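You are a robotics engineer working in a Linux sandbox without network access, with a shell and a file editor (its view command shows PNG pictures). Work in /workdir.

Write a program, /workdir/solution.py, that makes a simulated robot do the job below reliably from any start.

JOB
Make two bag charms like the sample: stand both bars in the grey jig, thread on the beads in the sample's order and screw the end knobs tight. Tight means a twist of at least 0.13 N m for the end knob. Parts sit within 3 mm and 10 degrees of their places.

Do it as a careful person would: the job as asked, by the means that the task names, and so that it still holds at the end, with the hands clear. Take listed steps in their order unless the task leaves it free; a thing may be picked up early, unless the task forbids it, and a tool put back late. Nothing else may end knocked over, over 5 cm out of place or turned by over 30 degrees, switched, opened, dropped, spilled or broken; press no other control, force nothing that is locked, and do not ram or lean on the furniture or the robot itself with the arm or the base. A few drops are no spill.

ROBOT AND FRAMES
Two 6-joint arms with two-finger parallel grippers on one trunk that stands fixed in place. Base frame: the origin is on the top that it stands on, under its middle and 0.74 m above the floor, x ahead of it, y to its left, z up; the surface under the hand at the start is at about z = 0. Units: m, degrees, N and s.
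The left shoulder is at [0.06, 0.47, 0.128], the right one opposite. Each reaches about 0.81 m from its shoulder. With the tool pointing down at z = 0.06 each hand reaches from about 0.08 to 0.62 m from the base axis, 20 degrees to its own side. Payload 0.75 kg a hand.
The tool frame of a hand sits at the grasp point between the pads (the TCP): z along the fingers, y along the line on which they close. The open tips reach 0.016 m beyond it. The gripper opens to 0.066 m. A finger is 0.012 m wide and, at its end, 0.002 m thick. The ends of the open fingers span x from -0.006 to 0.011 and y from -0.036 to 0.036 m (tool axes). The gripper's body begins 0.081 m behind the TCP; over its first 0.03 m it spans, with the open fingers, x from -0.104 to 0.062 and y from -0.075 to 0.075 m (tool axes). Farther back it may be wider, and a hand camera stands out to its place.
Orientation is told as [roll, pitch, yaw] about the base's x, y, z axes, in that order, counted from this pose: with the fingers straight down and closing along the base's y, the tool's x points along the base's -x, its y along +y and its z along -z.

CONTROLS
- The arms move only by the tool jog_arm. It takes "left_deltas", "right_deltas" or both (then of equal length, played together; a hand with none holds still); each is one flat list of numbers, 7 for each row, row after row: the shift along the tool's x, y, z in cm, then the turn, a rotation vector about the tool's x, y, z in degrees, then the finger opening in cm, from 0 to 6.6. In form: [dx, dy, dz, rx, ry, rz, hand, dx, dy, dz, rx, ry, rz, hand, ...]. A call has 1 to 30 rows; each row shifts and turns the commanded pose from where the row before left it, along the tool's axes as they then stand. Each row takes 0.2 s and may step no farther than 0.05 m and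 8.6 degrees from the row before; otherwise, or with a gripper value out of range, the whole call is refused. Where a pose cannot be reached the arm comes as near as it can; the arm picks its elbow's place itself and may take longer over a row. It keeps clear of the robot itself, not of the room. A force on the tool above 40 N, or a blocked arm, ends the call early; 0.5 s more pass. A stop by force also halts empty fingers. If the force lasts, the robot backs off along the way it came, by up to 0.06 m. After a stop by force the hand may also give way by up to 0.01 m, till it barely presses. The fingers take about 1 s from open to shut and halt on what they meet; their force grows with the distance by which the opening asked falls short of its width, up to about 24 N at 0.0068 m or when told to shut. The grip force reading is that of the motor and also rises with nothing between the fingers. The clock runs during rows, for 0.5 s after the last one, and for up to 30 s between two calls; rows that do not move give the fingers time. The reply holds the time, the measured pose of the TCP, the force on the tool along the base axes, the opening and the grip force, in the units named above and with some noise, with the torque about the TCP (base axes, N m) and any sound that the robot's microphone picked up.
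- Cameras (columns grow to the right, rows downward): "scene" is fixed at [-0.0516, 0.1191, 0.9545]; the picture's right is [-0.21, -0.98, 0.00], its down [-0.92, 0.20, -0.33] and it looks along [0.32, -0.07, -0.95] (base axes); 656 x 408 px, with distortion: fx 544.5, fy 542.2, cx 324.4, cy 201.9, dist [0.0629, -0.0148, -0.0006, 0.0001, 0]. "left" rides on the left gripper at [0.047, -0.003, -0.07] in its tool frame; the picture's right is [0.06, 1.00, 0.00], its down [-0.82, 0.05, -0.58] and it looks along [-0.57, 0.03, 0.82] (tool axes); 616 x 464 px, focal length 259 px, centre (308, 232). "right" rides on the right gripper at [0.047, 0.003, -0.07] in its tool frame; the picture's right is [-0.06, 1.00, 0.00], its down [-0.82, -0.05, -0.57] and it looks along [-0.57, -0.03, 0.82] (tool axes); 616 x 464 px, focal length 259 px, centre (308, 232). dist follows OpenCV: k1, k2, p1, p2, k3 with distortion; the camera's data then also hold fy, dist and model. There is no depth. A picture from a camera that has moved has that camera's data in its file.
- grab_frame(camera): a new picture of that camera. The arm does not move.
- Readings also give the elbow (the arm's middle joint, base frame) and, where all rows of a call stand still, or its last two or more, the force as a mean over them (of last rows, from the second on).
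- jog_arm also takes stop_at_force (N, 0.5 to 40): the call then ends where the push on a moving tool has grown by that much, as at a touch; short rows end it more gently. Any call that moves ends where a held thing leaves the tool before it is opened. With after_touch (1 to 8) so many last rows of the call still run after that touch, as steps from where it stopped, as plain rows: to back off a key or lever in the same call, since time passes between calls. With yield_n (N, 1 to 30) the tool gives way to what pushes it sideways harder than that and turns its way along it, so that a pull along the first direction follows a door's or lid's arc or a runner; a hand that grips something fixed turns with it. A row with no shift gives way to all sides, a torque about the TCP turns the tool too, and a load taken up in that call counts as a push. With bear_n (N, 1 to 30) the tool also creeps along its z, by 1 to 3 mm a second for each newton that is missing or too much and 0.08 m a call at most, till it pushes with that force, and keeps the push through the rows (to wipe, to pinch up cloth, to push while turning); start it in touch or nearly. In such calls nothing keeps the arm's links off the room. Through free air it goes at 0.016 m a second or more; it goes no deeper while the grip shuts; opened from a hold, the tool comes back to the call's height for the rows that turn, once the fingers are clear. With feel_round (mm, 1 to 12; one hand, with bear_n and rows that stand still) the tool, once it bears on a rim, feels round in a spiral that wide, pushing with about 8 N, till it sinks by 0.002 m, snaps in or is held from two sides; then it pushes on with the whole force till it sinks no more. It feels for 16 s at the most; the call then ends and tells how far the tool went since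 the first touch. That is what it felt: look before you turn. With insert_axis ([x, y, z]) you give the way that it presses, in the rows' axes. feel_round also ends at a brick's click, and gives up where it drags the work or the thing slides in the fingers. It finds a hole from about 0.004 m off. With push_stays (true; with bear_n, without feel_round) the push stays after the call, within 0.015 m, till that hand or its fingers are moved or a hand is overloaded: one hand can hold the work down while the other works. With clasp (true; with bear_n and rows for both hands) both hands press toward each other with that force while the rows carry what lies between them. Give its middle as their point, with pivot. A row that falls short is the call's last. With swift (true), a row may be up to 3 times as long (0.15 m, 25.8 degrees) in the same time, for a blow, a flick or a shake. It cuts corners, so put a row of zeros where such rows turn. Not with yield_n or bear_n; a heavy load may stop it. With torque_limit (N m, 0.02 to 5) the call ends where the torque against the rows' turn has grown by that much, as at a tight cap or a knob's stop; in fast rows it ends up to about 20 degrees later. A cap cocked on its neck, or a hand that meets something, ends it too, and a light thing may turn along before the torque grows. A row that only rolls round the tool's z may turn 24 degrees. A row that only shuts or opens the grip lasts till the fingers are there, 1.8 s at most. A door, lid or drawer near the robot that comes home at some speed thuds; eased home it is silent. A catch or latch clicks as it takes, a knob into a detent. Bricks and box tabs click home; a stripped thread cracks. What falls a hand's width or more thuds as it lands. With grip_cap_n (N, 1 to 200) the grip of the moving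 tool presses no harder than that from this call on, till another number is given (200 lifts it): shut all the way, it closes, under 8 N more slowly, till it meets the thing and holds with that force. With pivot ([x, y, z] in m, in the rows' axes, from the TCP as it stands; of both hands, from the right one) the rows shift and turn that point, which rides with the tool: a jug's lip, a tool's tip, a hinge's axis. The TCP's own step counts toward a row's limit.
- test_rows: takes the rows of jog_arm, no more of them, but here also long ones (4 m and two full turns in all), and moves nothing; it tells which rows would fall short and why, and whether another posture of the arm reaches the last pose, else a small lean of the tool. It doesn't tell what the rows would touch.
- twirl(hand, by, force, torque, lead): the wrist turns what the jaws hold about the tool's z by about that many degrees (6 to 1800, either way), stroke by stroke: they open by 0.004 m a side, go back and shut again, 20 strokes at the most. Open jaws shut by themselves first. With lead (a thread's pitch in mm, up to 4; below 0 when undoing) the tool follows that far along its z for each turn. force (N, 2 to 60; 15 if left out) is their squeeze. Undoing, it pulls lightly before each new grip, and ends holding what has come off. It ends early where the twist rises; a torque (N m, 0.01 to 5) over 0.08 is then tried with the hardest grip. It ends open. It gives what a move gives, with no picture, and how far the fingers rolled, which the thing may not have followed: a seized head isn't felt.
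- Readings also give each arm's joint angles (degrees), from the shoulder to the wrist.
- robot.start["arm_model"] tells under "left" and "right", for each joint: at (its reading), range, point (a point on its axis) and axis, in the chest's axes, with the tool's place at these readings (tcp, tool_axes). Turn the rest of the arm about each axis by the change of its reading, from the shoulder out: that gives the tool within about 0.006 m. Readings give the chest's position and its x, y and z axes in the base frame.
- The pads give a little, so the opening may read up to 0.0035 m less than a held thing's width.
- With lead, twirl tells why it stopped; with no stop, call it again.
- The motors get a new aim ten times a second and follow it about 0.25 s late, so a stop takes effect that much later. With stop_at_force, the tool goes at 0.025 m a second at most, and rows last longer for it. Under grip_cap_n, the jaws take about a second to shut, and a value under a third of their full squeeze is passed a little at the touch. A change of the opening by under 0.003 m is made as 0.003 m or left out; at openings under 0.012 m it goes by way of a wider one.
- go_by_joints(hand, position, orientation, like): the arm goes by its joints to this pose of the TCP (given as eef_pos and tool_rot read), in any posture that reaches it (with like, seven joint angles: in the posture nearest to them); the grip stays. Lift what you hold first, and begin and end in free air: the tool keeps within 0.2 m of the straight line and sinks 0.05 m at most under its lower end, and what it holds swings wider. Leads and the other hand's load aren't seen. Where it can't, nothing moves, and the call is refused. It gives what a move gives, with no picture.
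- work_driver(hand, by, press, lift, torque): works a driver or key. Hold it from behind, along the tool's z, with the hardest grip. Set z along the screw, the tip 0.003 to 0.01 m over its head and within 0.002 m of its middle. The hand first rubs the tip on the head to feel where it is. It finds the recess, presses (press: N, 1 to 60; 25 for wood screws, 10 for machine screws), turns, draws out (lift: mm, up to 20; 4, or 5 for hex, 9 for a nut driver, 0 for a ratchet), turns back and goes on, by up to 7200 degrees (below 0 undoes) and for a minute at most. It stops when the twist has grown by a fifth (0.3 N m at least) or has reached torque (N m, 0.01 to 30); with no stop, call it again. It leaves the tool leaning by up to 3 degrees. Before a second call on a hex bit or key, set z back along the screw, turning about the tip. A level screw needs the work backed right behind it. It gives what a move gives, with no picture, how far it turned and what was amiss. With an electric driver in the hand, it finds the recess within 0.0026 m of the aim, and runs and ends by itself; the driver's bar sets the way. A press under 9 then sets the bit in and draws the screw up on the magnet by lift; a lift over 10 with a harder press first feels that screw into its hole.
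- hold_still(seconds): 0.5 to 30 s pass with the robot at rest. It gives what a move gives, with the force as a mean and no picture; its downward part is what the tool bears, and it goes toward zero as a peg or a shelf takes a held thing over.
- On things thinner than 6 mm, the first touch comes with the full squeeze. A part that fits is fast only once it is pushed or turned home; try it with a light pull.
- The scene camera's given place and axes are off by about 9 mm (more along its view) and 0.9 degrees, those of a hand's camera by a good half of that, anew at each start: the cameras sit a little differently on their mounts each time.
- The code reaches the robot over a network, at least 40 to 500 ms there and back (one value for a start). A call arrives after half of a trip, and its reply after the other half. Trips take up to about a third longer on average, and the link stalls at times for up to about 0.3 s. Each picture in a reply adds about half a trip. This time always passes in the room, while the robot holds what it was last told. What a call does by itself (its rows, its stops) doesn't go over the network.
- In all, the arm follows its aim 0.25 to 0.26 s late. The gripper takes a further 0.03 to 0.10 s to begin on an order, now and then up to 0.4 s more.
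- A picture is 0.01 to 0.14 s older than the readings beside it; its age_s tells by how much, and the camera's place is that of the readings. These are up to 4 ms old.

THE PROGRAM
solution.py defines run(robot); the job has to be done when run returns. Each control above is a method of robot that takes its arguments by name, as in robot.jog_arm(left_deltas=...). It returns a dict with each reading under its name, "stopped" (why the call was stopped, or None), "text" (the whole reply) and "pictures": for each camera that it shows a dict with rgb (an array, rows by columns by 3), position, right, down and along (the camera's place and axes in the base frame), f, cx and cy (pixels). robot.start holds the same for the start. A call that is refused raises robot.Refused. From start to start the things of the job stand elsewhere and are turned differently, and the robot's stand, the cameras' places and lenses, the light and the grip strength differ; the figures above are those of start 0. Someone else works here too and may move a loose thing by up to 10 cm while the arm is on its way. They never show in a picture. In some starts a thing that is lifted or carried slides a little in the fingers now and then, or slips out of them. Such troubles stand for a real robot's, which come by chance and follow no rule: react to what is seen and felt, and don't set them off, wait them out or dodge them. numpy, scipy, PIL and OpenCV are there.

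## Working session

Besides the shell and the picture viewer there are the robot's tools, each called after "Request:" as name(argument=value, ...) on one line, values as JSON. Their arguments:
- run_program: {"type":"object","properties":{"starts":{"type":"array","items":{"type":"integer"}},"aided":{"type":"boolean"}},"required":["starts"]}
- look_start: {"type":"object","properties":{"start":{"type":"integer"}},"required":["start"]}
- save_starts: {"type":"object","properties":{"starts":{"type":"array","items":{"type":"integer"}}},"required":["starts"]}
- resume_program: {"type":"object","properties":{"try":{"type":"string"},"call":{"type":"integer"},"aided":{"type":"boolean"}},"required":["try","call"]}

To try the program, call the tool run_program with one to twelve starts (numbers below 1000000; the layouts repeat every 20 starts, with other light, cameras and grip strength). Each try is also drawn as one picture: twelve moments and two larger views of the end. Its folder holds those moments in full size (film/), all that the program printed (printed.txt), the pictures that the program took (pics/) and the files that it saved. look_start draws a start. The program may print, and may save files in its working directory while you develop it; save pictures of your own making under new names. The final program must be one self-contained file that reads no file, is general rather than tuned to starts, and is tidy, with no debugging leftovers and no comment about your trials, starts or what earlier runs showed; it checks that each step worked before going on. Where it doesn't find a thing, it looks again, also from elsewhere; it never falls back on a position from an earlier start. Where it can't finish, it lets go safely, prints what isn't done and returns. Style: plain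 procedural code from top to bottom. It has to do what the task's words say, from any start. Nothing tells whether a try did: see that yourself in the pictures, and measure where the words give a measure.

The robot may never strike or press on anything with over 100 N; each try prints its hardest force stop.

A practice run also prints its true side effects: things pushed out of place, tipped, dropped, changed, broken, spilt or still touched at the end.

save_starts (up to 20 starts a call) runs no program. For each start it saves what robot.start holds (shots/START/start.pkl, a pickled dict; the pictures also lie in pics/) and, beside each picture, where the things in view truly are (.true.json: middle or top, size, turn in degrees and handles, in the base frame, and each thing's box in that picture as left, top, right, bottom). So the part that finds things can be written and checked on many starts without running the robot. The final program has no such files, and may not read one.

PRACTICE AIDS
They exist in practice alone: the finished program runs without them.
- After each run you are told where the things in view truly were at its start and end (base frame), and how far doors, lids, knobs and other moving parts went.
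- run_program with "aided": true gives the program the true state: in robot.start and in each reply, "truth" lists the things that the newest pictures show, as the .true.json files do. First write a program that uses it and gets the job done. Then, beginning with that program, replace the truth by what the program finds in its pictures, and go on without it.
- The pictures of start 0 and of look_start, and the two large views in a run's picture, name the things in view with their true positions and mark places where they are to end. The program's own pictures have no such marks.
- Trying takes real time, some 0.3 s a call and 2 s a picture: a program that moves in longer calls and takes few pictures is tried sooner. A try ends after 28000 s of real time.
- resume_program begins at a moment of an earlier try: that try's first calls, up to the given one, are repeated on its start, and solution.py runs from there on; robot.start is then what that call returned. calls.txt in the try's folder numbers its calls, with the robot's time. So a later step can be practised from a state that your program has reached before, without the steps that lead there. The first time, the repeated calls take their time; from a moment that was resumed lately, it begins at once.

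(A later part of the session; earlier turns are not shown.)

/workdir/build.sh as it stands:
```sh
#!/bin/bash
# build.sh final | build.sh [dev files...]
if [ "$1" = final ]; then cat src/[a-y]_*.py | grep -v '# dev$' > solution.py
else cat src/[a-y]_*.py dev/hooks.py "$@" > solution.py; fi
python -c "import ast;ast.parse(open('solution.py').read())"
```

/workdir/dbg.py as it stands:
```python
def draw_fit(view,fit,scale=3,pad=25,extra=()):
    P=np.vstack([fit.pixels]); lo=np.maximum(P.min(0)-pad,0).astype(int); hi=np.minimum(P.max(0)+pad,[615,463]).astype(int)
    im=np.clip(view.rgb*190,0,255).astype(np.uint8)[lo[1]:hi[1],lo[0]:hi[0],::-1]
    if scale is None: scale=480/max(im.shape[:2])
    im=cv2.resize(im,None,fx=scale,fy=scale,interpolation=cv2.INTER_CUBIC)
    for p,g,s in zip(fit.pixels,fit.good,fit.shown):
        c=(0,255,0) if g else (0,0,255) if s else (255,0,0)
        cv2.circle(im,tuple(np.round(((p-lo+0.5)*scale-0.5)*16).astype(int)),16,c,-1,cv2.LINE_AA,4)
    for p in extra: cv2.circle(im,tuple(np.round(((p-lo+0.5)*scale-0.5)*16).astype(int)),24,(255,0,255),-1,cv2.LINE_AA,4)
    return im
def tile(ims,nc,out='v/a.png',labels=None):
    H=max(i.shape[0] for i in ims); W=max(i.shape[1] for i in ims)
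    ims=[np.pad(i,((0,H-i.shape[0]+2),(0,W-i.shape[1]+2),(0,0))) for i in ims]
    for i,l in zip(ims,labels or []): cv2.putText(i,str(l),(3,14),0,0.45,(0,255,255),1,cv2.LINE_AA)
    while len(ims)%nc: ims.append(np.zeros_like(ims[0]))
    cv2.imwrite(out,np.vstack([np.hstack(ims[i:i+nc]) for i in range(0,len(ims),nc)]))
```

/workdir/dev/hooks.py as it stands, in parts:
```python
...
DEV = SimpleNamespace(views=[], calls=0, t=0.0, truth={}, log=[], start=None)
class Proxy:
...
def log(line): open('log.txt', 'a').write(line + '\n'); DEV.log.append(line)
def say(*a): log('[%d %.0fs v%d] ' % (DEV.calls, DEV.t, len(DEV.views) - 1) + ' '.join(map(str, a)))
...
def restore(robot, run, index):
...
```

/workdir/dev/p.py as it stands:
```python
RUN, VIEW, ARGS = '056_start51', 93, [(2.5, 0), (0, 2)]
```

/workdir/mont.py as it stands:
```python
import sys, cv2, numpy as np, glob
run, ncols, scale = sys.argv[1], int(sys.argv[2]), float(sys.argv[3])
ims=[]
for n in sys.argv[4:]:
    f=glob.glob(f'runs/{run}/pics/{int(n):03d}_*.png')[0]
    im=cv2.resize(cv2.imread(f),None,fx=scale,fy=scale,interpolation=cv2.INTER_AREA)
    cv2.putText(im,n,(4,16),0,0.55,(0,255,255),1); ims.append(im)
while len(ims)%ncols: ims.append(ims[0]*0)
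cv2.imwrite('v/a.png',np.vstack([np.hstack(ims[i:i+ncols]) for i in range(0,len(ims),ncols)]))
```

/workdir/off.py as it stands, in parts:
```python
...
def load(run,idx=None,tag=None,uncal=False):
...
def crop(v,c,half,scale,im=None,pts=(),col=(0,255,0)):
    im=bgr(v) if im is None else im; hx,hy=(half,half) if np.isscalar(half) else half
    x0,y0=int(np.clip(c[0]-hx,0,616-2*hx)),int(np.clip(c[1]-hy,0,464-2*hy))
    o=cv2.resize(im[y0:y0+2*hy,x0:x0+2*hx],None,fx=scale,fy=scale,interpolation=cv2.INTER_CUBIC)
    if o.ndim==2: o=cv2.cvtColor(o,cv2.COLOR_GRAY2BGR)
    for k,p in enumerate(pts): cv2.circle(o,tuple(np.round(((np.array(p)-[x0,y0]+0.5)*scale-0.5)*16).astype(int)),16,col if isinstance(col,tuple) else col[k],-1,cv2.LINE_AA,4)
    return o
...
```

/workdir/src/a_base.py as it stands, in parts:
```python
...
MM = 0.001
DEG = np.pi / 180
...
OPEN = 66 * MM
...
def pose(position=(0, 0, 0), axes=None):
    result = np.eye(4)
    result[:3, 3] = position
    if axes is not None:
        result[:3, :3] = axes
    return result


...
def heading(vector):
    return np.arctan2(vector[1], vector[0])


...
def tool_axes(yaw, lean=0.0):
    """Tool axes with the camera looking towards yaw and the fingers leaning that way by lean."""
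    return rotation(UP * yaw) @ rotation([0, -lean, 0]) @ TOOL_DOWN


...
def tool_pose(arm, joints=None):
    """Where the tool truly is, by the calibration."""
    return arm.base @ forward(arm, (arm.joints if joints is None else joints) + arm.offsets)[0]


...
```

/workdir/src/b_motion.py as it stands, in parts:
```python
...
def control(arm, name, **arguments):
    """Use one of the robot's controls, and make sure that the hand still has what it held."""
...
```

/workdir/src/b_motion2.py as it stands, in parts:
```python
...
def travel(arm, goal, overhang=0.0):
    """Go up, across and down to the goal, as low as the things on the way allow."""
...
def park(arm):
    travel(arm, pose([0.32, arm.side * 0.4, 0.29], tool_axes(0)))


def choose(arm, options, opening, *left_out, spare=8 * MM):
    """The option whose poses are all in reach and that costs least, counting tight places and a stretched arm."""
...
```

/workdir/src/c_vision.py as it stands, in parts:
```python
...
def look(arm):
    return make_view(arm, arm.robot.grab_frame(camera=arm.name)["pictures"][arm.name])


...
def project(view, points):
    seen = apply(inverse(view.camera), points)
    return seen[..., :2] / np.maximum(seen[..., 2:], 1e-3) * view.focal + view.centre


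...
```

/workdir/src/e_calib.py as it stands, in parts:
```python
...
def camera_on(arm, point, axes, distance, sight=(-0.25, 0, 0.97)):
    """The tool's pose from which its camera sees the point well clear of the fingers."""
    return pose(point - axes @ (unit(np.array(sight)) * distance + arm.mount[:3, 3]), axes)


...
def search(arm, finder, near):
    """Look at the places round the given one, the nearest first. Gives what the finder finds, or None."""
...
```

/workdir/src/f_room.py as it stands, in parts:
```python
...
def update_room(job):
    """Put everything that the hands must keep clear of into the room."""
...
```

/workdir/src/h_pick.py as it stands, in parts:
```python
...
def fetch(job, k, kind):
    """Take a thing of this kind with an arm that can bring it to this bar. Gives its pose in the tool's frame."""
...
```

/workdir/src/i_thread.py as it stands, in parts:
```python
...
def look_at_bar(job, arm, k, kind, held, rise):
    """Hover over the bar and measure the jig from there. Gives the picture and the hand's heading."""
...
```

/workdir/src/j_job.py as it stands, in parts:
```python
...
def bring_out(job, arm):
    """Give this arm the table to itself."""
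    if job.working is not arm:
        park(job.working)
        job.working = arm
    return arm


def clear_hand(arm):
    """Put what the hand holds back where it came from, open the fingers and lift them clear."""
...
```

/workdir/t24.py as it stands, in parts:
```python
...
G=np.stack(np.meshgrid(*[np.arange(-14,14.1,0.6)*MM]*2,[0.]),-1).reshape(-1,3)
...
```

View /workdir/v/a.png

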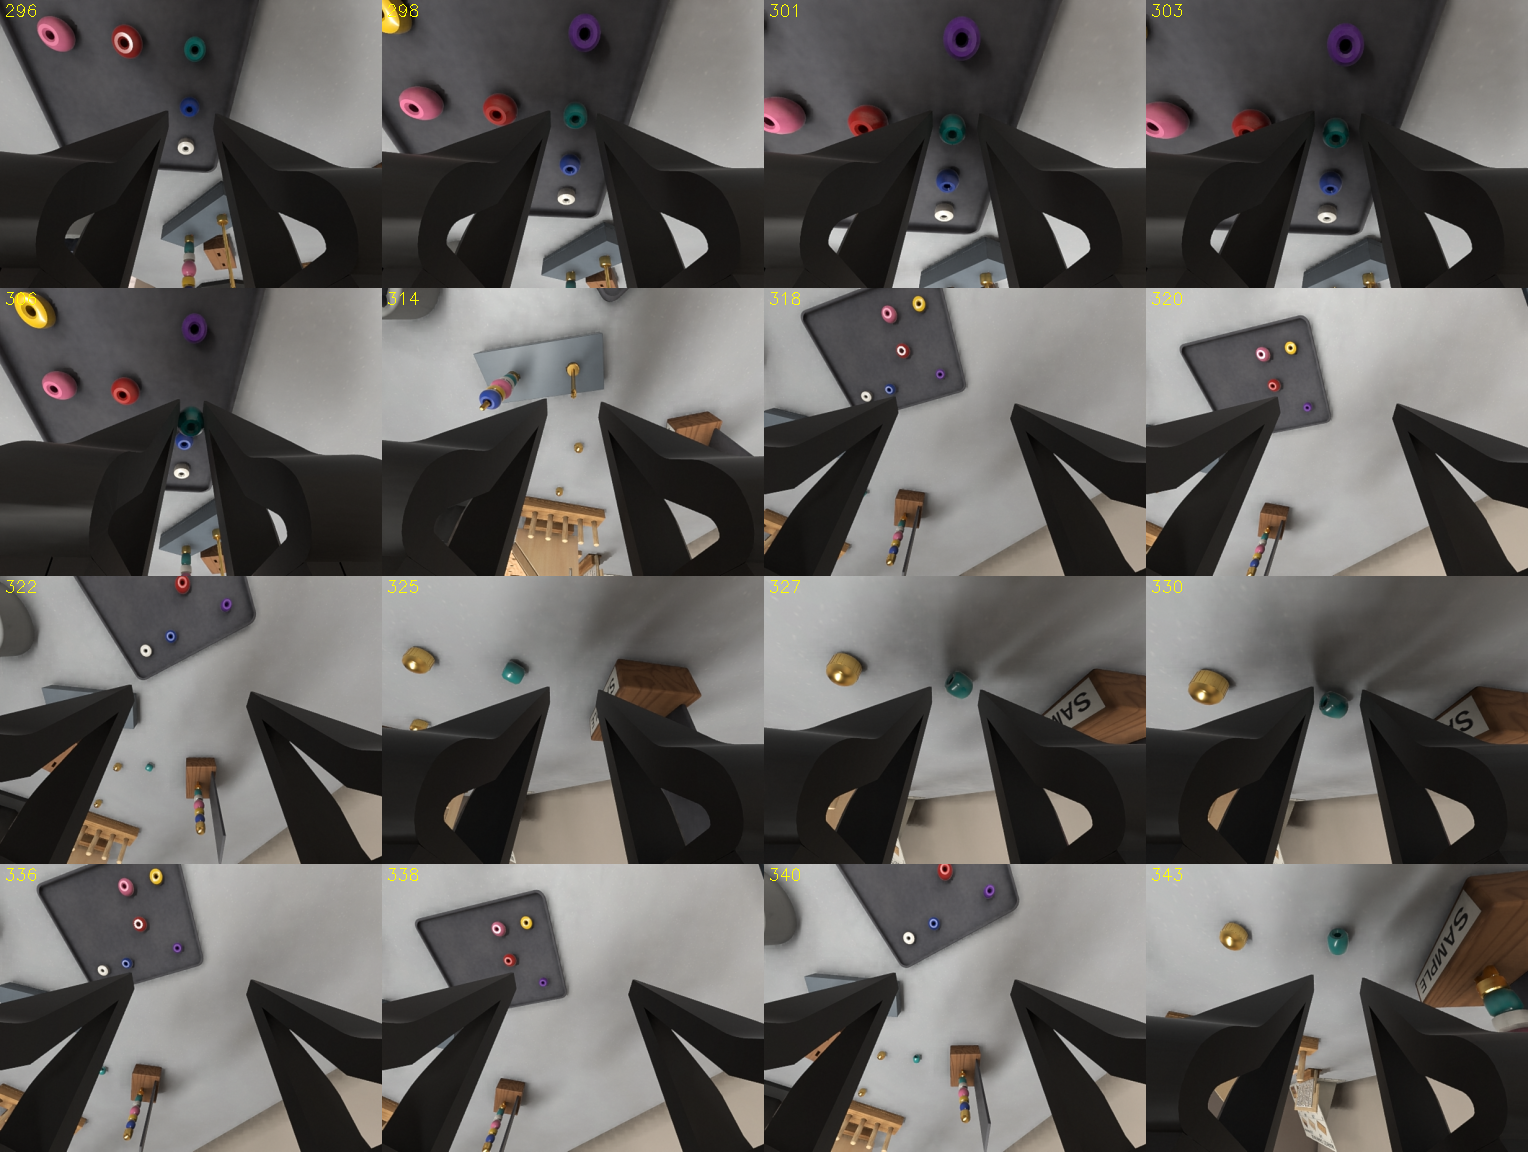

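```bash
cd /workdir && sed -n 268,296p runs/077_start116/calls.txt | tr '\n' ';' | cut -c1-1200; python mont.py 077_start116 4 0.62 345 348 351 353 368 400 449 467 472 474 476 479 482 488 493 495
```

```text
268 365.9 s grab_frame;269 367.3 s jog_arm;270 368.4 s jog_arm;271 368.8 s grab_frame;272 371.9 s jog_arm;273 373.2 s hold_still;274 374.6 s jog_arm;275 375.6 s jog_arm;276 377.6 s jog_arm;277 378.6 s jog_arm;278 378.8 s grab_frame;279 380.0 s jog_arm;280 381.0 s jog_arm;281 383.8 s jog_arm;282 384.0 s grab_frame;283 385.6 s jog_arm;284 385.9 s grab_frame;285 388.2 s jog_arm;286 388.4 s grab_frame;287 392.2 s jog_arm;288 392.5 s grab_frame;289 394.1 s jog_arm;290 394.4 s grab_frame;291 395.6 s jog_arm;292 396.6 s jog_arm;293 396.9 s grab_frame;294 398.4 s jog_arm;295 399.8 s jog_arm;296 401.2 s jog_arm;
```

View /workdir/v/a.png

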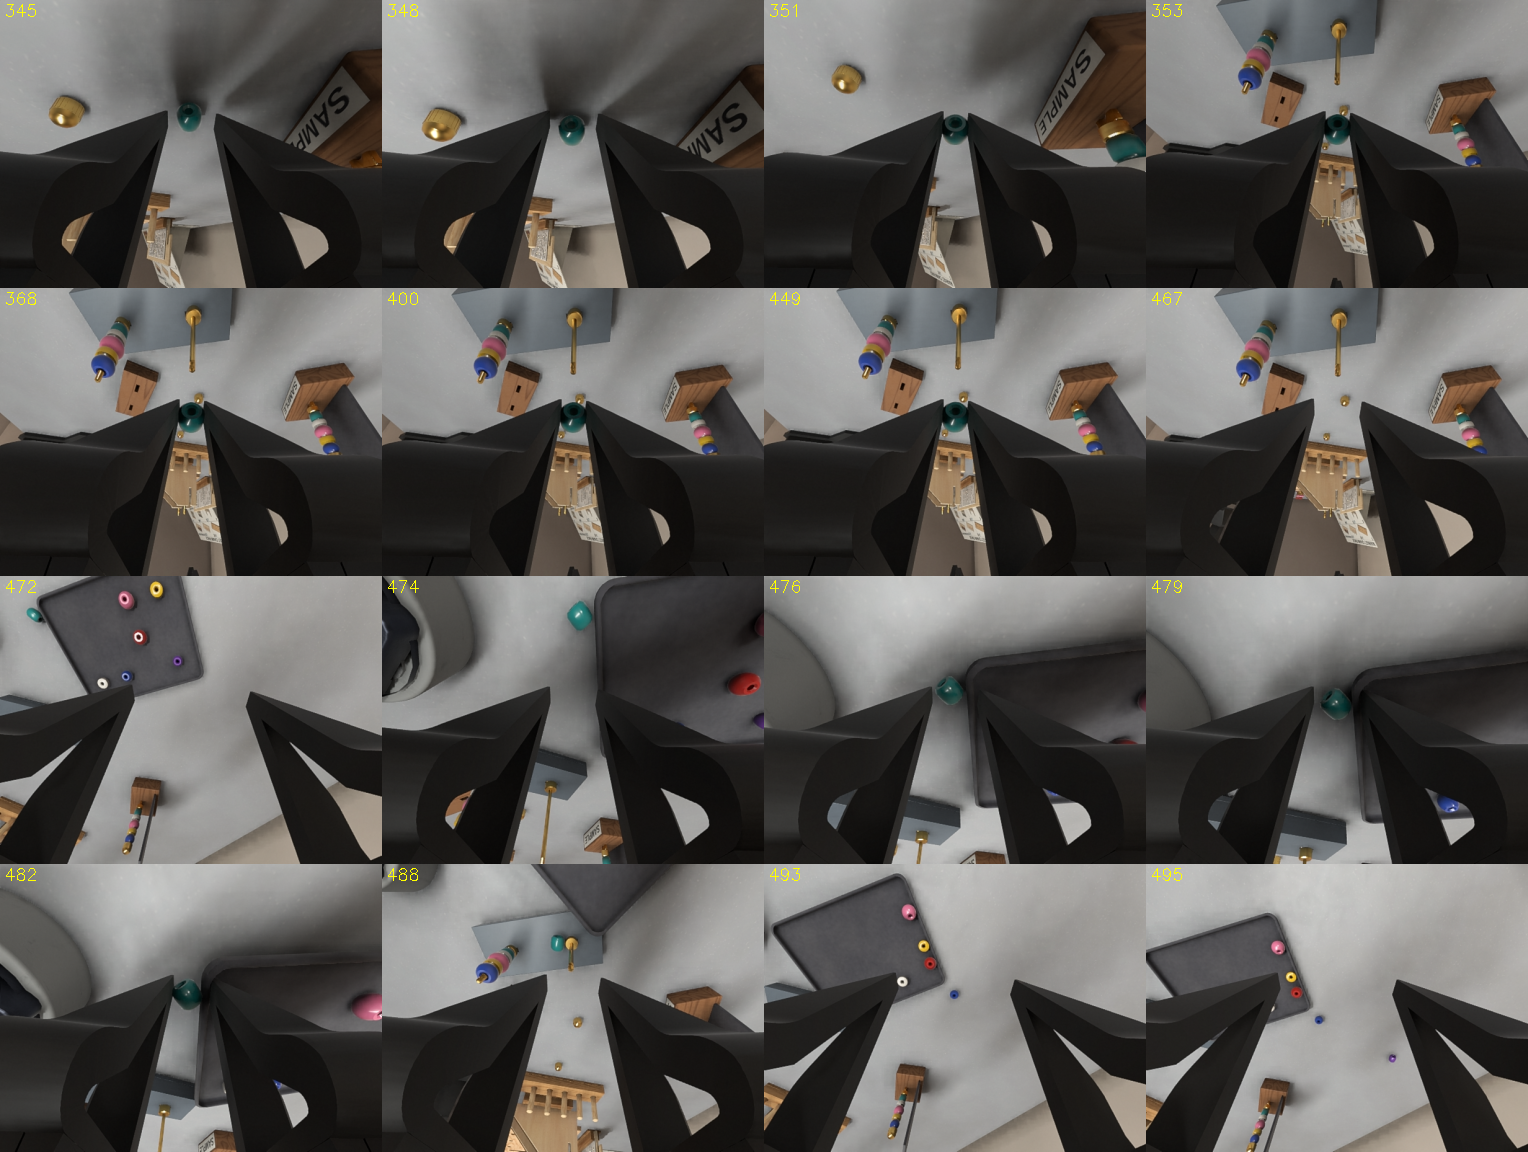

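```bash
cd /workdir && cat > solution.py <<'E'
def run(robot):
    s = robot.start
    print(s['text'][:1800])
    for n in range(3):
        r = robot.grab_frame(camera='scene')
        print(r.get('time_s'), [(t['name'], t['centre'], t['tilt'], t['yaw']) for t in r['truth'] if 'teal' in t['name'] or 'tray' in t['name']])
        robot.hold_still(seconds=1)
    print([t for t in r['truth'] if 'teal' in t['name'] or 'tray' in t['name']], [t['name'] for t in r['truth']])
E
```

```text
(no output)
```

Request:
resume_program(try="077_start116", call=272, aided=true)

```text
start 116: the program ran to its end; ended at 379 s after 6 calls; force stops 0; side effects: none; picture: runs/078_start116/film.png
truly, at the start (base frame, m): beading jig middle [0.165, -0.053, 0.012], turned 26.0 degrees; teal bead middle [0.248, 0.149, 0.011], turned 58.0 degrees; white bead middle [0.203, 0.076, 0.009], turned 58.0 degrees; pink bead middle [0.17, 0.197, 0.012], turned 58.0 degrees; yellow bead middle [0.125, 0.125, 0.009], turned 58.0 degrees; blue bead middle [0.148, 0.161, 0.011], turned 58.0 degrees; charm bar middle [0.139, -0.204, 0.055], turned -101.0 degrees; teal bead middle [0.232, 0.21, 0.011], turned 58.0 degrees; white bead middle [0.187, 0.137, 0.009], turned 58.0 degrees; pink bead middle [0.164, 0.1, 0.012], turned 58.0 degrees; yellow bead middle [0.193, 0.234, 0.009], turned 58.0 degrees; blue bead middle [0.226, 0.112, 0.011], turned 58.0 degrees; end knob middle [0.247, -0.163, 0.008], turned 55.0 degrees; end knob middle [0.248, -0.292, 0.008], turned -85.0 degrees; sample charm middle [0.409, -0.093, 0.075], turned -59.0 degrees; purple bead middle [0.271, 0.185, 0.011], turned 58.0 degrees
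truly, at the end (base frame, m): beading jig middle [0.165, -0.053, 0.012], turned 26.0 degrees; charm bar middle [0.197, -0.037, 0.057], turned -154.0 degrees; teal bead middle [0.305, -0.129, 0.008], turned -84.0 degrees; white bead middle [0.203, 0.076, 0.009], turned 58.0 degrees; pink bead middle [0.17, 0.198, 0.012], turned 58.0 degrees; yellow bead middle [0.133, -0.068, 0.078], turned 59.0 degrees; blue bead middle [0.133, -0.067, 0.089], turned 63.0 degrees; charm bar middle [0.133, -0.068, 0.057], turned -154.0 degrees; teal bead middle [0.133, -0.068, 0.04], turned 94.0 degrees; white bead middle [0.133, -0.068, 0.052], turned 94.0 degrees; pink bead middle [0.134, -0.068, 0.065], turned 50.0 degrees; yellow bead middle [0.193, 0.234, 0.009], turned 58.0 degrees; blue bead middle [0.226, 0.112, 0.011], turned 58.0 degrees; end knob middle [0.247, -0.163, 0.008], turned 55.0 degrees; end knob middle [0.248, -0.292, 0.008], turned -85.0 degrees; bead tray middle [0.198, 0.155, 0.006], turned -122.0 degrees
time_s: 371.9
left_eef_pos: [0.2318, 0.062, 0.1549]
left_tool_rot: [-1.0, 2.0, -94.0]
left_force: [2.2, -7.8, 3.1]
left_torque: [0.19, 0.2, -0.01]
left_grip_width: 0.0
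left_grip_force: 21.7
left_joint angles: [67.2, 18.8, 0.0, 78.5, -0.1, 85.0, -26.9]
left_elbow: [0.1191, 0.3291, 0.3931]
right_eef_pos: [0.3228, -0.4072, 0.289]
right_tool_rot: [-0.4, -0.7, -2.4]
right_force: [-0.1, -0.1, 0.6]
right_torque: [-0.02, -0.01, 0.02]
right_grip_width: 0.0245
right_grip_force: 0.1
right_joint angles: [13.8, -16.2, 0.0, 95.4, -0.6, 100.3, 16.1]
right_elbow: [0.0341, -0.4759, 0.433]
left joints allow a turn about the tool's z of: [140.0, -200.0]
chest position: [0.0001, 0.0, 0.1279]
chest axes: [[1.0, 0.0, 0.0], [0.0, 1.0, 0.0], [0.0, 0.0, 1.0]]
stopped in row 8 (left hand): the held thing left the tool; the commanded pose is now the measured one
None [('teal bead', [0.305, -0.129, 0.008], 87, -84.0), ('teal bead', [0.133, -0.068, 0.04], 0, 94.0), ('bead tray', [0.198, 0.155, 0.006], 0, -122.0)]
None [('teal bead', [0.305, -0.129, 0.008], 87, -84.0), ('teal bead', [0.133, -0.068, 0.04], 0, 94.0), ('bead tray', [0.198, 0.155, 0.006], 0, -122.0)]
None [('teal bead', [0.305, -0.129, 0.008], 87, -84.0), ('teal bead', [0.133, -0.068, 0.04], 0, 94.0), ('bead tray', [0.198, 0.155, 0.006], 0, -122.0)]
[{'name': 'teal bead', 'centre': [0.305, -0.129, 0.008], 'size': [0.015, 0.015, 0.014], 'yaw': -84.0, 'tilt': 87, 'foot_top_z': [-0.003, 0.018]}, {'name': 'teal bead', 'centre': [0.133, -0.068, 0.04], 'size': [0.015, 0.015, 0.014], 'yaw': 94.0, 'tilt': 0, 'foot_top_z': [0.033, 0.047]}, {'name': 'bead tray', 'centre': [0.198, 0.155, 0.006], 'size': [0.2, 0.165, 0.011], 'yaw': -122.0, 'tilt': 0, 'foot_top_z': [0.0, 0.011]}] ['beading jig', 'charm bar', 'teal bead', 'white bead', 'pink bead', 'yellow bead', 'blue bead', 'charm bar', 'teal bead', 'white bead', 'pink bead', 'yellow bead', 'blue bead', 'end knob', 'end knob', 'bead tray']
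```

```bash
cd /workdir && cp final_v1.py solution.py; grep -H 'SLID' runs/0[3-7]*/log.txt | cut -c6-170; grep -H -E 'DROPPED|slipped|left the tool' runs/0[3-7]*/log.txt runs/0[3-7]*/printed.txt | cut -c1-200 | head -20; ls runs/*/log.txt | wc -l
```

```text
037_start32/log.txt:[353 461s v115]   held SLID 0.82 c1.00 s0.68 w 15.4 [ 3.48  0.   15.38] [0.05 0.21 1.97] fit [1.26 0.24 1.34 2.66] true-tool [  6.  -9. -12.] til
037_start32/log.txt:[561 702s v180]   held SLID 0.95 c0.96 s0.76 w 17.9 [ 1.19  0.   13.22] [0.05 0.16 1.86] fit [ 2.31  0.19  0.77 -0.62] true-tool [ 14.  -6. -10.]
039_start39/log.txt:[144 235s v49]   held SLID 0.84 c0.65 s0.84 w 13.2 [-0.56 -0.08 13.16] [0.15 0.01 2.45] fit [ 2.61  0.07 -0.17  1.23] 
039_start40/log.txt:[269 367s v71]   held SLID 0.55 c1.00 s0.62 w 13.5 [-0.53  0.   11.39] [0.29 0.09 3.13] fit [1.26 0.08 1.55 0.15] 
049_start46/log.txt:[213 277s v59]   held SLID 0.88 c0.99 s0.75 w 15.1 [ 0.13  0.   12.98] [0.24 0.24 2.93] fit [ 0.97  0.3   1.78 -0.39] 
049_start48/log.txt:[211 335s v60]   held SLID 0.96 c1.00 s0.78 w 15.2 [ 2.08  0.   14.12] [ 0.19 -0.32  2.58] fit [ 1.75 -0.2   0.71  1.34] 
049_start49/log.txt:[392 401s v101]   held SLID 0.75 c0.90 s0.83 w 15.2 [ 1.19 -0.72 12.92] [-0.22 -0.03 -3.66] fit [ 0.71  0.02 -4.69  0.35] 
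049_start49/log.txt:[566 616s v113]   held SLID 0.78 c1.00 s0.74 w 13.6 [-0.68  0.   10.31] [ 0.2  -1.38  3.59] fit [ 0.75 -1.44  2.69  0.85] 
049_start52/log.txt:[156 225s v48]   held SLID 0.50 c1.00 s0.84 w 15.4 [ 2.7   0.   14.54] [0.11 1.19 6.6 ] fit [ 0.19  1.19  6.58 -0.24] 
049_start52/log.txt:[159 230s v49]   held SLID 0.65 c1.00 s0.80 w 15.4 [-1.16  1.17  9.18] [-0.16  0.04 -7.13] fit [ 0.53  0.07 -7.45  0.13] 
049_start52/log.txt:[221 293s v61]   held SLID 0.47 c0.47 s0.80 w 15.4 [ 4.01  0.   15.01] [0.13 0.99 7.68] fit [0.17 0.99 7.67 0.04] 
049_start52/log.txt:[224 299s v62]   held SLID 0.70 c1.00 s0.77 w 15.4 [-0.52  1.01  8.8 ] [-0.18  0.05 -7.75] fit [ 0.97  0.1  -8.28  1.34] 
049_start53/log.txt:[125 176s v41]   held SLID 0.71 c0.90 s0.64 w 13.4 [ 1.41  0.   11.92] [ 0.34 -0.53  3.16] fit [ 0.11 -0.53  3.56 -1.85] 
049_start56/log.txt:[413 530s v104]   held SLID 0.80 c0.90 s0.78 w 13.9 [ 1.33  0.   12.14] [-0.4  -0.02 -3.28] fit [ 0.04 -0.02 -4.13 -0.87] 
055_start54/log.txt:[321 422s v84]   held SLID 0.70 c0.97 s0.63 w 18.1 [-0.5   0.   11.67] [0.33 0.9  3.75] fit [ 0.18  0.89  4.03 -2.2 ] 
055_start56/log.txt:[209 299s v60]   held SLID 0.93 c0.96 s0.72 w 15.1 [ 0.71  0.   13.17] [0.32 0.15 3.23] fit [ 1.41  0.38  1.19 -2.03] 
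055_start57/log.txt:[124 180s v41]   held SLID 0.59 c1.00 s0.65 w 13.4 [-0.79  0.   11.94] [0.31 0.14 3.2 ] fit [0.27 0.13 3.27 0.29] 
055_start60/log.txt:[351 389s v88]   held SLID 0.61 c0.96 s0.68 w 17.9 [-0.8   0.    9.59] [-0.32 -0.56 -4.16] fit [-0.55 -0.62 -3.74  1.82] 
056_start69/log.txt:[202 255s v58]   held SLID 0.80 c0.99 s0.73 w 18.1 [-0.48  0.   12.38] [ 0.19 -0.37  2.67] fit [ 1.03 -0.33  1.79  2.42] 
057_start72/log.txt:[225 274s v67]   held SLID 0.62 c1.00 s0.83 w 15.3 [ 6.1   0.   14.84] [ 0.06 -0.34  1.92] fit [ 1.41 -0.27  1.29  1.26] 
057_start76/log.txt:[154 228s v47]   held SLID 0.82 c1.00 s0.69 w 15.4 [-0.97  0.   13.26] [0.25 0.42 2.7 ] fit [ 1.16  0.44  1.2  -0.18] 
057_start76/log.txt:[349 440s v90]   held SLID 0.82 c0.99 s0.74 w 16.4 [ 0.7   0.   14.02] [-0.37  0.51 -2.98] fit [-1.65  0.48 -0.51  2.06] 
057_start78/log.txt:[555 747s v113]   held SLID 0.40 c0.90 s0.73 w 13.8 [ 1.57  0.   10.97] [0.33 1.33 3.13] fit [0.88 1.3  2.31 0.17] 
073_start86/log.txt:[624 799s v111]   held SLID 0.65 c1.00 s0.74 w 13.8 [ 0.8   0.   11.19] [ 0.21 -0.9   2.82] fit [ 1.28 -0.97  1.03 -0.92] 
073_start87/log.txt:[168 270s v53]   held SLID 0.91 c1.00 s0.74 w 15.1 [-0.33  0.   13.78] [0.43 0.73 3.81] fit [ 1.23  0.68  2.41 -0.63] 
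runs/041_start37/log.txt:   [call 179 stopped: stopped in row 8 (right hand): the held thing left the tool; the commanded pose is now the measured one]
runs/041_start37/log.txt:   [call 180 stopped: stopped in row 1 (right hand): the held thing left the tool; the commanded pose is now the measured one]
runs/042_start37/log.txt:   [call 136 stopped: stopped in row 2 (right hand): the held thing left the tool; the commanded pose is now the measured one]
runs/042_start37/log.txt:   [call 162 stopped: stopped in row 2 (right hand): the held thing left the tool; the commanded pose is now the measured one]
runs/042_start37/log.txt:   [call 190 stopped: stopped in row 2 (right hand): the held thing left the tool; the commanded pose is now the measured one]
runs/042_start37/log.txt:   [call 212 stopped: stopped in row 2 (right hand): the held thing left the tool; the commanded pose is now the measured one]
runs/043_start37/log.txt:   [call 24 stopped: stopped in row 2 (right hand): the held thing left the tool; the commanded pose is now the measured one]
runs/043_start37/log.txt:   [call 33 stopped: stopped in row 2 (right hand): the held thing left the tool; the commanded pose is now the measured one]
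runs/043_start37/log.txt:   [call 58 stopped: stopped in row 2 (right hand): the held thing left the tool; the commanded pose is now the measured one]
runs/043_start37/log.txt:   [call 97 stopped: stopped in row 2 (right hand): the held thing left the tool; the commanded pose is now the measured one]
runs/043_start37/log.txt:   [call 122 stopped: stopped in row 2 (right hand): the held thing left the tool; the commanded pose is now the measured one]
runs/043_start37/log.txt:   [call 135 stopped: stopped in row 2 (right hand): the held thing left the tool; the commanded pose is now the measured one]
runs/043_start37/log.txt:   [call 145 stopped: stopped in row 2 (right hand): the held thing left the tool; the commanded pose is now the measured one]
runs/043_start37/log.txt:   [call 160 stopped: stopped in row 1 (right hand): the held thing left the tool; the commanded pose is now the measured one]
runs/044_start37/log.txt:   [call 25 stopped: stopped in row 2 (right hand): the held thing left the tool; the commanded pose is now the measured one]
runs/044_start37/log.txt:   [call 36 stopped: stopped in row 2 (right hand): the held thing left the tool; the commanded pose is now the measured one]
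runs/044_start37/log.txt:   [call 101 stopped: stopped in row 1 (right hand): the held thing left the tool; the commanded pose is now the measured one]
runs/044_start37/log.txt:   [call 127 stopped: stopped in row 2 (right hand): the held thing left the tool; the commanded pose is now the measured one]
runs/045_start37/log.txt:   [call 33 stopped: stopped in row 1 (right hand): the held thing left the tool; the commanded pose is now the measured one]
runs/045_start37/log.txt:   [call 242 stopped: stopped in row 1 (right hand): the held thing left the tool; the commanded pose is now the measured one]
100
```

```bash
cd /workdir && for s in 82 83 84 85 86 87 91; do echo "$s: $(grep -n -m1 -E 'chose cost.*lean' runs/073_start$s/log.txt | cut -c1-60)"; done; python - <<'E'
import pickle
for s in (82,83,84,85,86,87,91):
    R=[]
    with open(f'runs/073_start{s}/views.pk','rb') as f:
        for i in range(45): R.append(pickle.load(f))
    i=next(i for i,r in enumerate(R) if 'pick_up' in r['tag'])-1
    print(s,i,R[i]['call'],R[i]['tag'],[c.standing for c in R[i]['job']['charms']],R[i]['job']['in_holder'])
E
cat off.py
```

```text
82: 27:[116 210s v37]   chose cost 1.34 room 13 {'yaw': -84, 'le
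83: 26:[119 167s v39]   chose cost 1.32 room 13 {'yaw': -93, 'le
84: 26:[119 177s v37]   chose cost 1.33 room 12 {'yaw': -86, 'le
85: 26:[123 183s v37]   chose cost 1.24 room 13 {'yaw': -78, 'le
86: 26:[115 166s v37]   chose cost 0.37 room 11 {'yaw': -71, 'le
87: 26:[127 213s v43]   chose cost 0.37 room 11 {'yaw': -48, 'le
91: 26:[115 167s v37]   chose cost 0.31 room 12 {'yaw': -61, 'le
82 37 116 persist/move_bar/stand_bar/check_bar [True, True] [False, False]
83 39 119 persist/move_bar/stand_bar/check_bar [True, True] [False, False]
84 37 119 persist/move_bar/stand_bar/check_bar [True, True] [False, False]
85 37 123 persist/move_bar/stand_bar/check_bar [True, True] [False, False]
86 37 115 persist/move_bar/stand_bar/check_bar [True, True] [False, False]
87 43 127 persist/move_bar/stand_bar/check_bar [True, True] [False, False]
91 37 115 persist/move_bar/stand_bar/check_bar [True, True] [False, False]
import pickle,glob,time,sys,json
exec(''.join(l for f in sorted(glob.glob('src/[a-y]_*.py')) for l in open(f) if not l.rstrip().endswith('# dev')))
exec(open('dbg.py').read())
np.set_printoptions(suppress=True,precision=2,linewidth=200)
def raw(run):
    run=glob.glob('runs/'+run+'*')[0] if not run.startswith('runs/') else run
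    out=[]
    with open(run+'/views.pk','rb') as f:
        while True:
            try: out.append(pickle.load(f))
            except EOFError: return out
def load(run,idx=None,tag=None,uncal=False):
    R=raw(run); last={r['arm']['name']:r['arm'] for r in R}; V={}
    for k,r in enumerate(R):
        if idx is not None and k not in idx: continue
        if tag is not None and tag not in r['tag']: continue
        a=dict(r['arm']); 
        if not a['offsets'].any() and not uncal:
            for key in('offsets','mount','base'): a[key]=last[a['name']][key]
        a['whites']=list(a['whites'][:-1] if len(a['whites'])<12 else a['whites'])
        arm=SimpleNamespace(**a,room={}); p=dict(r['picture']); p['rgb']=cv2.imdecode(p['png'],1)
        v=make_view(arm,p); v.tag=r['tag']; v.index=k; v.call=r['call']; v.truth=r['truth']; v.raw=p['rgb']; v.t=r['t']; v.job=SimpleNamespace(**r['job']) if r.get('job') else None; V[k]=v
    return V
def bgr(v): return np.ascontiguousarray(v.raw[:,:,::-1])
def shown(v): return np.clip(v.rgb*190,0,255).astype(np.uint8)[:,:,::-1].copy()
def crop(v,c,half,scale,im=None,pts=(),col=(0,255,0)):
    im=bgr(v) if im is None else im; hx,hy=(half,half) if np.isscalar(half) else half
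    x0,y0=int(np.clip(c[0]-hx,0,616-2*hx)),int(np.clip(c[1]-hy,0,464-2*hy))
    o=cv2.resize(im[y0:y0+2*hy,x0:x0+2*hx],None,fx=scale,fy=scale,interpolation=cv2.INTER_CUBIC)
    if o.ndim==2: o=cv2.cvtColor(o,cv2.COLOR_GRAY2BGR)
    for k,p in enumerate(pts): cv2.circle(o,tuple(np.round(((np.array(p)-[x0,y0]+0.5)*scale-0.5)*16).astype(int)),16,col if isinstance(col,tuple) else col[k],-1,cv2.LINE_AA,4)
    return o
def tri(obs):
    A=np.zeros((3,3));b=np.zeros(3)
    for v,p in obs:
        d=sight_lines(v,np.array(p,float)); M=np.eye(3)-np.outer(d,d); A+=M; b+=M@v.camera[:3,3]
    return np.linalg.solve(A,b)
def each(run,want=lambda tag:True):
    for k,r in enumerate(raw(run)):
        if not want(r['tag']): continue
        a=dict(r['arm']); a['whites']=list(a['whites'][:-1] if len(a['whites'])<12 else a['whites'])
        arm=SimpleNamespace(**a,room={}); p=dict(r['picture']); p['rgb']=cv2.imdecode(p['png'],1)
        v=make_view(arm,p); v.tag=r['tag']; v.index=k; v.call=r['call']; v.truth=r['truth']; v.raw=p['rgb']; v.t=r['t']; v.job=SimpleNamespace(**r['job']) if r.get('job') else None
        yield k,v
if __name__=='__main__':
    run=sys.argv[1]
    if len(sys.argv)==2:
        for k,r in enumerate(raw(run)): print(k,r['call'],r['arm']['name'],r['tag'])
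    else:
        nc=int(sys.argv[2]); sc=float(sys.argv[3]); idx=[]
        for a in sys.argv[4:]: idx+=list(range(int(a.split('-')[0]),int(a.split('-')[-1])+1))
        V=load(run,idx); tile([cv2.resize(bgr(V[k]),None,fx=sc,fy=sc,interpolation=cv2.INTER_AREA) for k in idx if k in V],nc,labels=['%d c%d %s'%(k,V[k].call,V[k].tag[-30:]) for k in idx if k in V])
```

```bash
cd /workdir && cat > dev/e32.py <<'E'
_send_rows = send_rows
DROP = SimpleNamespace(share=None)
def send_rows(arm, steps, **options):
    if DROP.share is None: return _send_rows(arm, steps, **options)
    at = max(1, int(len(steps) * DROP.share)); DROP.share = None
    rows = [np.r_[step[:3] * 100, step[3:] / DEG, 0 if n < at else 2.6] for n, step in enumerate(steps[:at + 3])]
    arm.holding, arm.grip = None, 26 * MM
    control(arm, "jog_arm", **{arm.name + "_deltas": np.ravel(rows).tolist()}); arm.lead = np.zeros(6)
    return {'stopped': 'x'}
def all_true(robot):
    return [t for t in robot.r.grab_frame(camera='scene')['truth'] if t['name'].split()[-1] in ('bead', 'knob')]
def run(robot):
    robot = Proxy(robot)
    job = restore(robot, RUN, VIEW)
    for a in (job.left, job.right): a.lead = np.zeros(6); a.holding = None
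    rng = np.random.default_rng(VIEW + len(RUN) + int(RUN[-2:]))
    for n, kind in enumerate(['knob'] * 2 + ['teal', 'white', 'pink', 'yellow', 'blue'] * 2):
        try:
            held = fetch(job, n % 2, kind); arm = job.working
            DROP.share = rng.uniform(0.15, 0.95)
            look_at_bar(job, arm, n % 2, kind, held, 30 * MM)
        except Trouble as t:
            print(kind, np.round(tool_pose(job.working)[:3, 3] / MM), '' if 'on its way' in str(t) else t, end='; ')
        DROP.share = None; clear_hand(job.working)
    park(job.working); robot.hold_still(seconds=3)
    T = {}
    for arm in (job.left, job.right):
        bring_out(job, arm); arm.grip = OPEN
        def note(view):
            for t in DEV.reply['truth']:
                if t['name'].split()[-1] in ('bead', 'knob'): T[tuple(t['centre'])] = t
        search(arm, note, np.array([0.28, arm.side * 0.2]))
    print('CALL', DEV.calls, 'VIEW', len(DEV.views) - 1)
    job.loose = [SimpleNamespace(kind='knob' if 'knob' in t['name'] else t['name'].split()[0], pose=pose(t['centre']), height=t['centre'][2], tilt=t['tilt']) for t in T.values()]
    print([(t.kind, *np.round(t.pose[:3, 3] / MM).astype(int).tolist(), t.tilt) for t in job.loose], np.round(job.jig[:3, 3] / MM), round(heading(job.jig[:3, 0]) / DEG))
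    update_room(job)
    for arm in (job.right, job.left):
        for thing in job.loose:
            p = thing.pose[:3, 3]
            if (p[1] < -0.04) != (arm is job.right) or thing.kind in ('red', 'purple') or p[2] < 0: continue
            bring_out(job, arm); arm.grip = 40 * MM; out = heading(p - arm.points[1])
            for side, slant in ((0, 15), (-120, 40), (-40, 40), (40, 40), (120, 40)):
                options = [SimpleNamespace(cost=abs(d) / 20 + (dist - 0.125) * 50 + abs(lean - slant + 15) / 10, poses=[camera_on(arm, p, tool_axes(out + (side + d) * DEG, lean * DEG), dist, [-np.sin((slant - lean) * DEG), 0, np.cos((slant - lean) * DEG)])])
                           for d in (0, 20, -20) for dist in (0.125, 0.15, 0.18) for lean in (slant - 15, slant - 30)]
                o = choose(arm, options, arm.grip + 0.01)
                if o is not None:
                    try: travel(arm, o.poses[0]); DEV.target = p; look(arm); say('CLOSE', thing.kind, p.tolist(), thing.tilt, slant)
                    except Trouble as t: print(t)
E
echo "RUN, VIEW = '073_start86', 37" > dev/p.py; ./build.sh dev/p.py dev/e32.py && echo ok
```

```text
ok
```

Request:
resume_program(try="073_start86", call=115, aided=true)

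```text
start 86: the program ran to its end; ended at 709 s after 327 calls; force stops 0; side effects: none; picture: runs/079_start86/film.png
truly, at the start (base frame, m): beading jig middle [0.2, -0.014, 0.012], turned 117.0 degrees; charm bar middle [0.166, -0.137, 0.055], turned -99.0 degrees; teal bead middle [0.436, 0.14, 0.011], turned 76.0 degrees; white bead middle [0.416, 0.056, 0.009], turned 76.0 degrees; pink bead middle [0.346, 0.162, 0.012], turned 76.0 degrees; yellow bead middle [0.326, 0.078, 0.009], turned 76.0 degrees; blue bead middle [0.336, 0.12, 0.011], turned 76.0 degrees; charm bar middle [0.158, -0.186, 0.055], turned -99.0 degrees; teal bead middle [0.401, 0.192, 0.011], turned 76.0 degrees; white bead middle [0.381, 0.109, 0.009], turned 76.0 degrees; pink bead middle [0.371, 0.067, 0.012], turned 76.0 degrees; yellow bead middle [0.357, 0.203, 0.009], turned 76.0 degrees; blue bead middle [0.426, 0.098, 0.011], turned 76.0 degrees; end knob middle [0.39, -0.151, 0.008], turned 60.0 degrees; end knob middle [0.287, -0.186, 0.008], turned -125.0 degrees; sample charm middle [0.476, -0.06, 0.075], turned -52.0 degrees
truly, at the end (base frame, m): beading jig middle [0.2, -0.014, 0.012], turned 117.0 degrees; teal bead middle [0.24, -0.127, 0.008], turned -11.0 degrees; white bead middle [0.412, 0.056, 0.009], turned 79.0 degrees; pink bead middle [0.433, 0.19, 0.014], turned 150.0 degrees; yellow bead middle [0.262, 0.039, 0.005], turned -40.0 degrees; teal bead middle [0.233, 0.086, 0.007], turned 93.0 degrees; white bead middle [0.247, 0.047, 0.005], turned 108.0 degrees; pink bead middle [0.376, 0.067, 0.012], turned 53.0 degrees; yellow bead middle [0.294, 0.013, 0.008], turned 9.0 degrees; blue bead middle [0.454, 0.163,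 0.011], turned -150.0 degrees; end knob middle [0.327, 0.032, 0.008], turned 102.0 degrees; bead tray middle [0.386, 0.13, 0.006], turned -104.0 degrees; red bead middle [0.391, 0.151, 0.012], turned 76.0 degrees; sample charm middle [0.476, -0.06, 0.075], turned -52.0 degrees; purple bead middle [0.447, 0.181, 0.011], turned 76.0 degrees; rack side middle [0.312, -0.455, 0.085], turned -90.0 degrees
knob [220. -52. 152.] ; knob [262. -48. 154.] ; teal [258. -21. 152.] ; white [188.  12. 155.] ; pink [298.   3. 154.] ; yellow [189.  12. 155.] ; blue [219. -51. 150.] ; teal [208.  27. 151.] ; white [369.  23. 151.] ; pink [258.  69. 156.] ; yellow [247.  -9. 150.] ; blue [305.  47. 154.] ; CALL 208 VIEW 71
[('teal', 240, -127, 8, 93), ('white', 412, 56, 9, 0), ('pink', 433, 190, 14, 47), ('yellow', 262, 39, 5, 0), ('blue', 245, -18, 8, 68), ('teal', 233, 86, 7, 180), ('white', 247, 47, 5, 0), ('pink', 376, 67, 12, 0), ('yellow', 294, 13, 8, 82), ('blue', 454, 163, 11, 0), ('knob', 327, 32, 8, 0), ('knob', 222, -59, 32, 0), ('purple', 447, 181, 11, 0), ('red', 391, 151, 12, 0)] [205. -19.  24.] 116
```

```bash
cd /workdir && echo "RUN, VIEW = '073_start82', 37" > dev/p.py; ./build.sh dev/p.py dev/e32.py && echo ok; cat dbg.py | head -20; grep -c CLOSE runs/079_start86/log.txt; cat > stray.py <<'E'
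from off import *
import re, ast
def closeups(run):
    rows=[]
    for l in open(glob.glob('runs/'+run+'*')[0]+'/log.txt'):
        m=re.match(r'\[\d+ \d+s v(\d+)\] CLOSE (\w+) (\[.*\]) (\d+) (\d+)',l)
        if m: rows.append((int(m[1]),m[2],tuple(ast.literal_eval(m[3])),int(m[4]),int(m[5])))
    V=load(run,[r[0] for r in rows]); G={}
    for i,kind,p,tilt,slant in rows: G.setdefault((kind,p,tilt),[]).append(V[i]); V[i].slant=slant
    return G
if __name__=='__main__':
    ims=[];labs=[]
    for (kind,p,tilt),vs in closeups(sys.argv[1]).items():
        for n in range(5):
            if n<len(vs): v=vs[n]; ims.append(crop(v,project(v,np.array(p)),40,1.9)); labs.append('%d %s %d'%(v.index,kind[:2],tilt))
            else: ims.append(np.zeros((152,152,3),np.uint8)); labs.append('')
    tile(ims,10,labels=labs)
E
python stray.py 079
```

```text
ok
def draw_fit(view,fit,scale=3,pad=25,extra=()):
    P=np.vstack([fit.pixels]); lo=np.maximum(P.min(0)-pad,0).astype(int); hi=np.minimum(P.max(0)+pad,[615,463]).astype(int)
    im=np.clip(view.rgb*190,0,255).astype(np.uint8)[lo[1]:hi[1],lo[0]:hi[0],::-1]
    if scale is None: scale=480/max(im.shape[:2])
    im=cv2.resize(im,None,fx=scale,fy=scale,interpolation=cv2.INTER_CUBIC)
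    for p,g,s in zip(fit.pixels,fit.good,fit.shown):
        c=(0,255,0) if g else (0,0,255) if s else (255,0,0)
        cv2.circle(im,tuple(np.round(((p-lo+0.5)*scale-0.5)*16).astype(int)),16,c,-1,cv2.LINE_AA,4)
    for p in extra: cv2.circle(im,tuple(np.round(((p-lo+0.5)*scale-0.5)*16).astype(int)),24,(255,0,255),-1,cv2.LINE_AA,4)
    return im
def tile(ims,nc,out='v/a.png',labels=None):
    H=max(i.shape[0] for i in ims); W=max(i.shape[1] for i in ims)
    ims=[np.pad(i,((0,H-i.shape[0]+2),(0,W-i.shape[1]+2),(0,0))) for i in ims]
    for i,l in zip(ims,labels or []): cv2.putText(i,str(l),(3,14),0,0.45,(0,255,255),1,cv2.LINE_AA)
    while len(ims)%nc: ims.append(np.zeros_like(ims[0]))
    cv2.imwrite(out,np.vstack([np.hstack(ims[i:i+nc]) for i in range(0,len(ims),nc)]))
57
```

Request:
resume_program(try="073_start82", call=116, aided=true)

```text
start 82: the program ran to its end; ended at 853 s after 353 calls; force stops 0; side effects: none; picture: runs/080_start82/film.png
truly, at the start (base frame, m): beading jig middle [0.211, -0.025, 0.012], turned -49.0 degrees; charm bar middle [0.339, -0.173, 0.055], turned -84.0 degrees; teal bead middle [0.367, 0.215, 0.011], turned 102.0 degrees; white bead middle [0.385, 0.131, 0.009], turned 102.0 degrees; pink bead middle [0.277, 0.196, 0.012], turned 102.0 degrees; yellow bead middle [0.295, 0.112, 0.009], turned 102.0 degrees; blue bead middle [0.286, 0.154, 0.011], turned 102.0 degrees; charm bar middle [0.344, -0.222, 0.055], turned -84.0 degrees; teal bead middle [0.313, 0.248, 0.011], turned 102.0 degrees; white bead middle [0.331, 0.163, 0.009], turned 102.0 degrees; pink bead middle [0.34, 0.121, 0.012], turned 102.0 degrees; yellow bead middle [0.268, 0.238, 0.009], turned 102.0 degrees; blue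 bead middle [0.376, 0.173, 0.011], turned 102.0 degrees; end knob middle [0.264, -0.144, 0.008], turned -127.0 degrees; end knob middle [0.371, -0.3, 0.008], turned 155.0 degrees; sample charm middle [0.352, -0.071, 0.075], turned -90.0 degrees
truly, at the end (base frame, m): beading jig middle [0.211, -0.025, 0.012], turned -49.0 degrees; charm bar middle [0.234, -0.052, 0.057], turned -51.0 degrees; white bead middle [0.312, 0.038, 0.005], turned 77.0 degrees; yellow bead middle [0.295, 0.092, 0.009], turned 107.0 degrees; blue bead middle [0.287, 0.149, 0.011], turned 100.0 degrees; charm bar middle [0.188, 0.002, 0.057], turned 131.0 degrees; teal bead middle [0.303, 0.166, 0.012], turned -178.0 degrees; white bead middle [0.319, 0.147, 0.009], turned 104.0 degrees; pink bead middle [0.207, 0.133, 0.008], turned 32.0 degrees; blue bead middle [0.246, 0.05, 0.007], turned 86.0 degrees; end knob middle [0.32, -0.126, 0.008], turned -120.0 degrees; end knob middle [0.082, -0.161, 0.01], turned 159.0 degrees; bead tray middle [0.329, 0.186, 0.006], turned -78.0 degrees; red bead middle [0.325, 0.207, 0.012], turned 102.0 degrees; sample charm middle [0.352, -0.071, 0.075], turned -90.0 degrees; rack side middle [0.312, -0.455, 0.085], turned -90.0 degrees
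knob [252. -91. 155.] ; knob [ 350. -256.  154.] ; teal [284. 142. 154.] ; white [247.  70. 154.] ; pink [243. -36. 153.] ; yellow [218.  83. 155.] ; blue [367. 160. 155.] ; teal [243.  67. 156.] ; white [249. -32. 152.] ; pink [278. 169. 156.] ; yellow [255.   1. 157.] ; blue [191.   1. 153.] ; CALL 234 VIEW 81
[('teal', 319, 187, 12, 87), ('white', 312, 38, 5, 0), ('pink', 292, 193, 12, 0), ('yellow', 295, 92, 9, 0), ('blue', 287, 149, 11, 0), ('teal', 303, 166, 12, 87), ('white', 319, 147, 9, 0), ('pink', 207, 133, 8, 180), ('yellow', 262, 183, 12, 82), ('blue', 246, 50, 7, 0), ('knob', 320, -126, 8, 136), ('knob', 82, -161, 10, 45), ('red', 325, 207, 12, 0), ('purple', 361, 258, 11, 0)] [215. -23.  24.] 131
```

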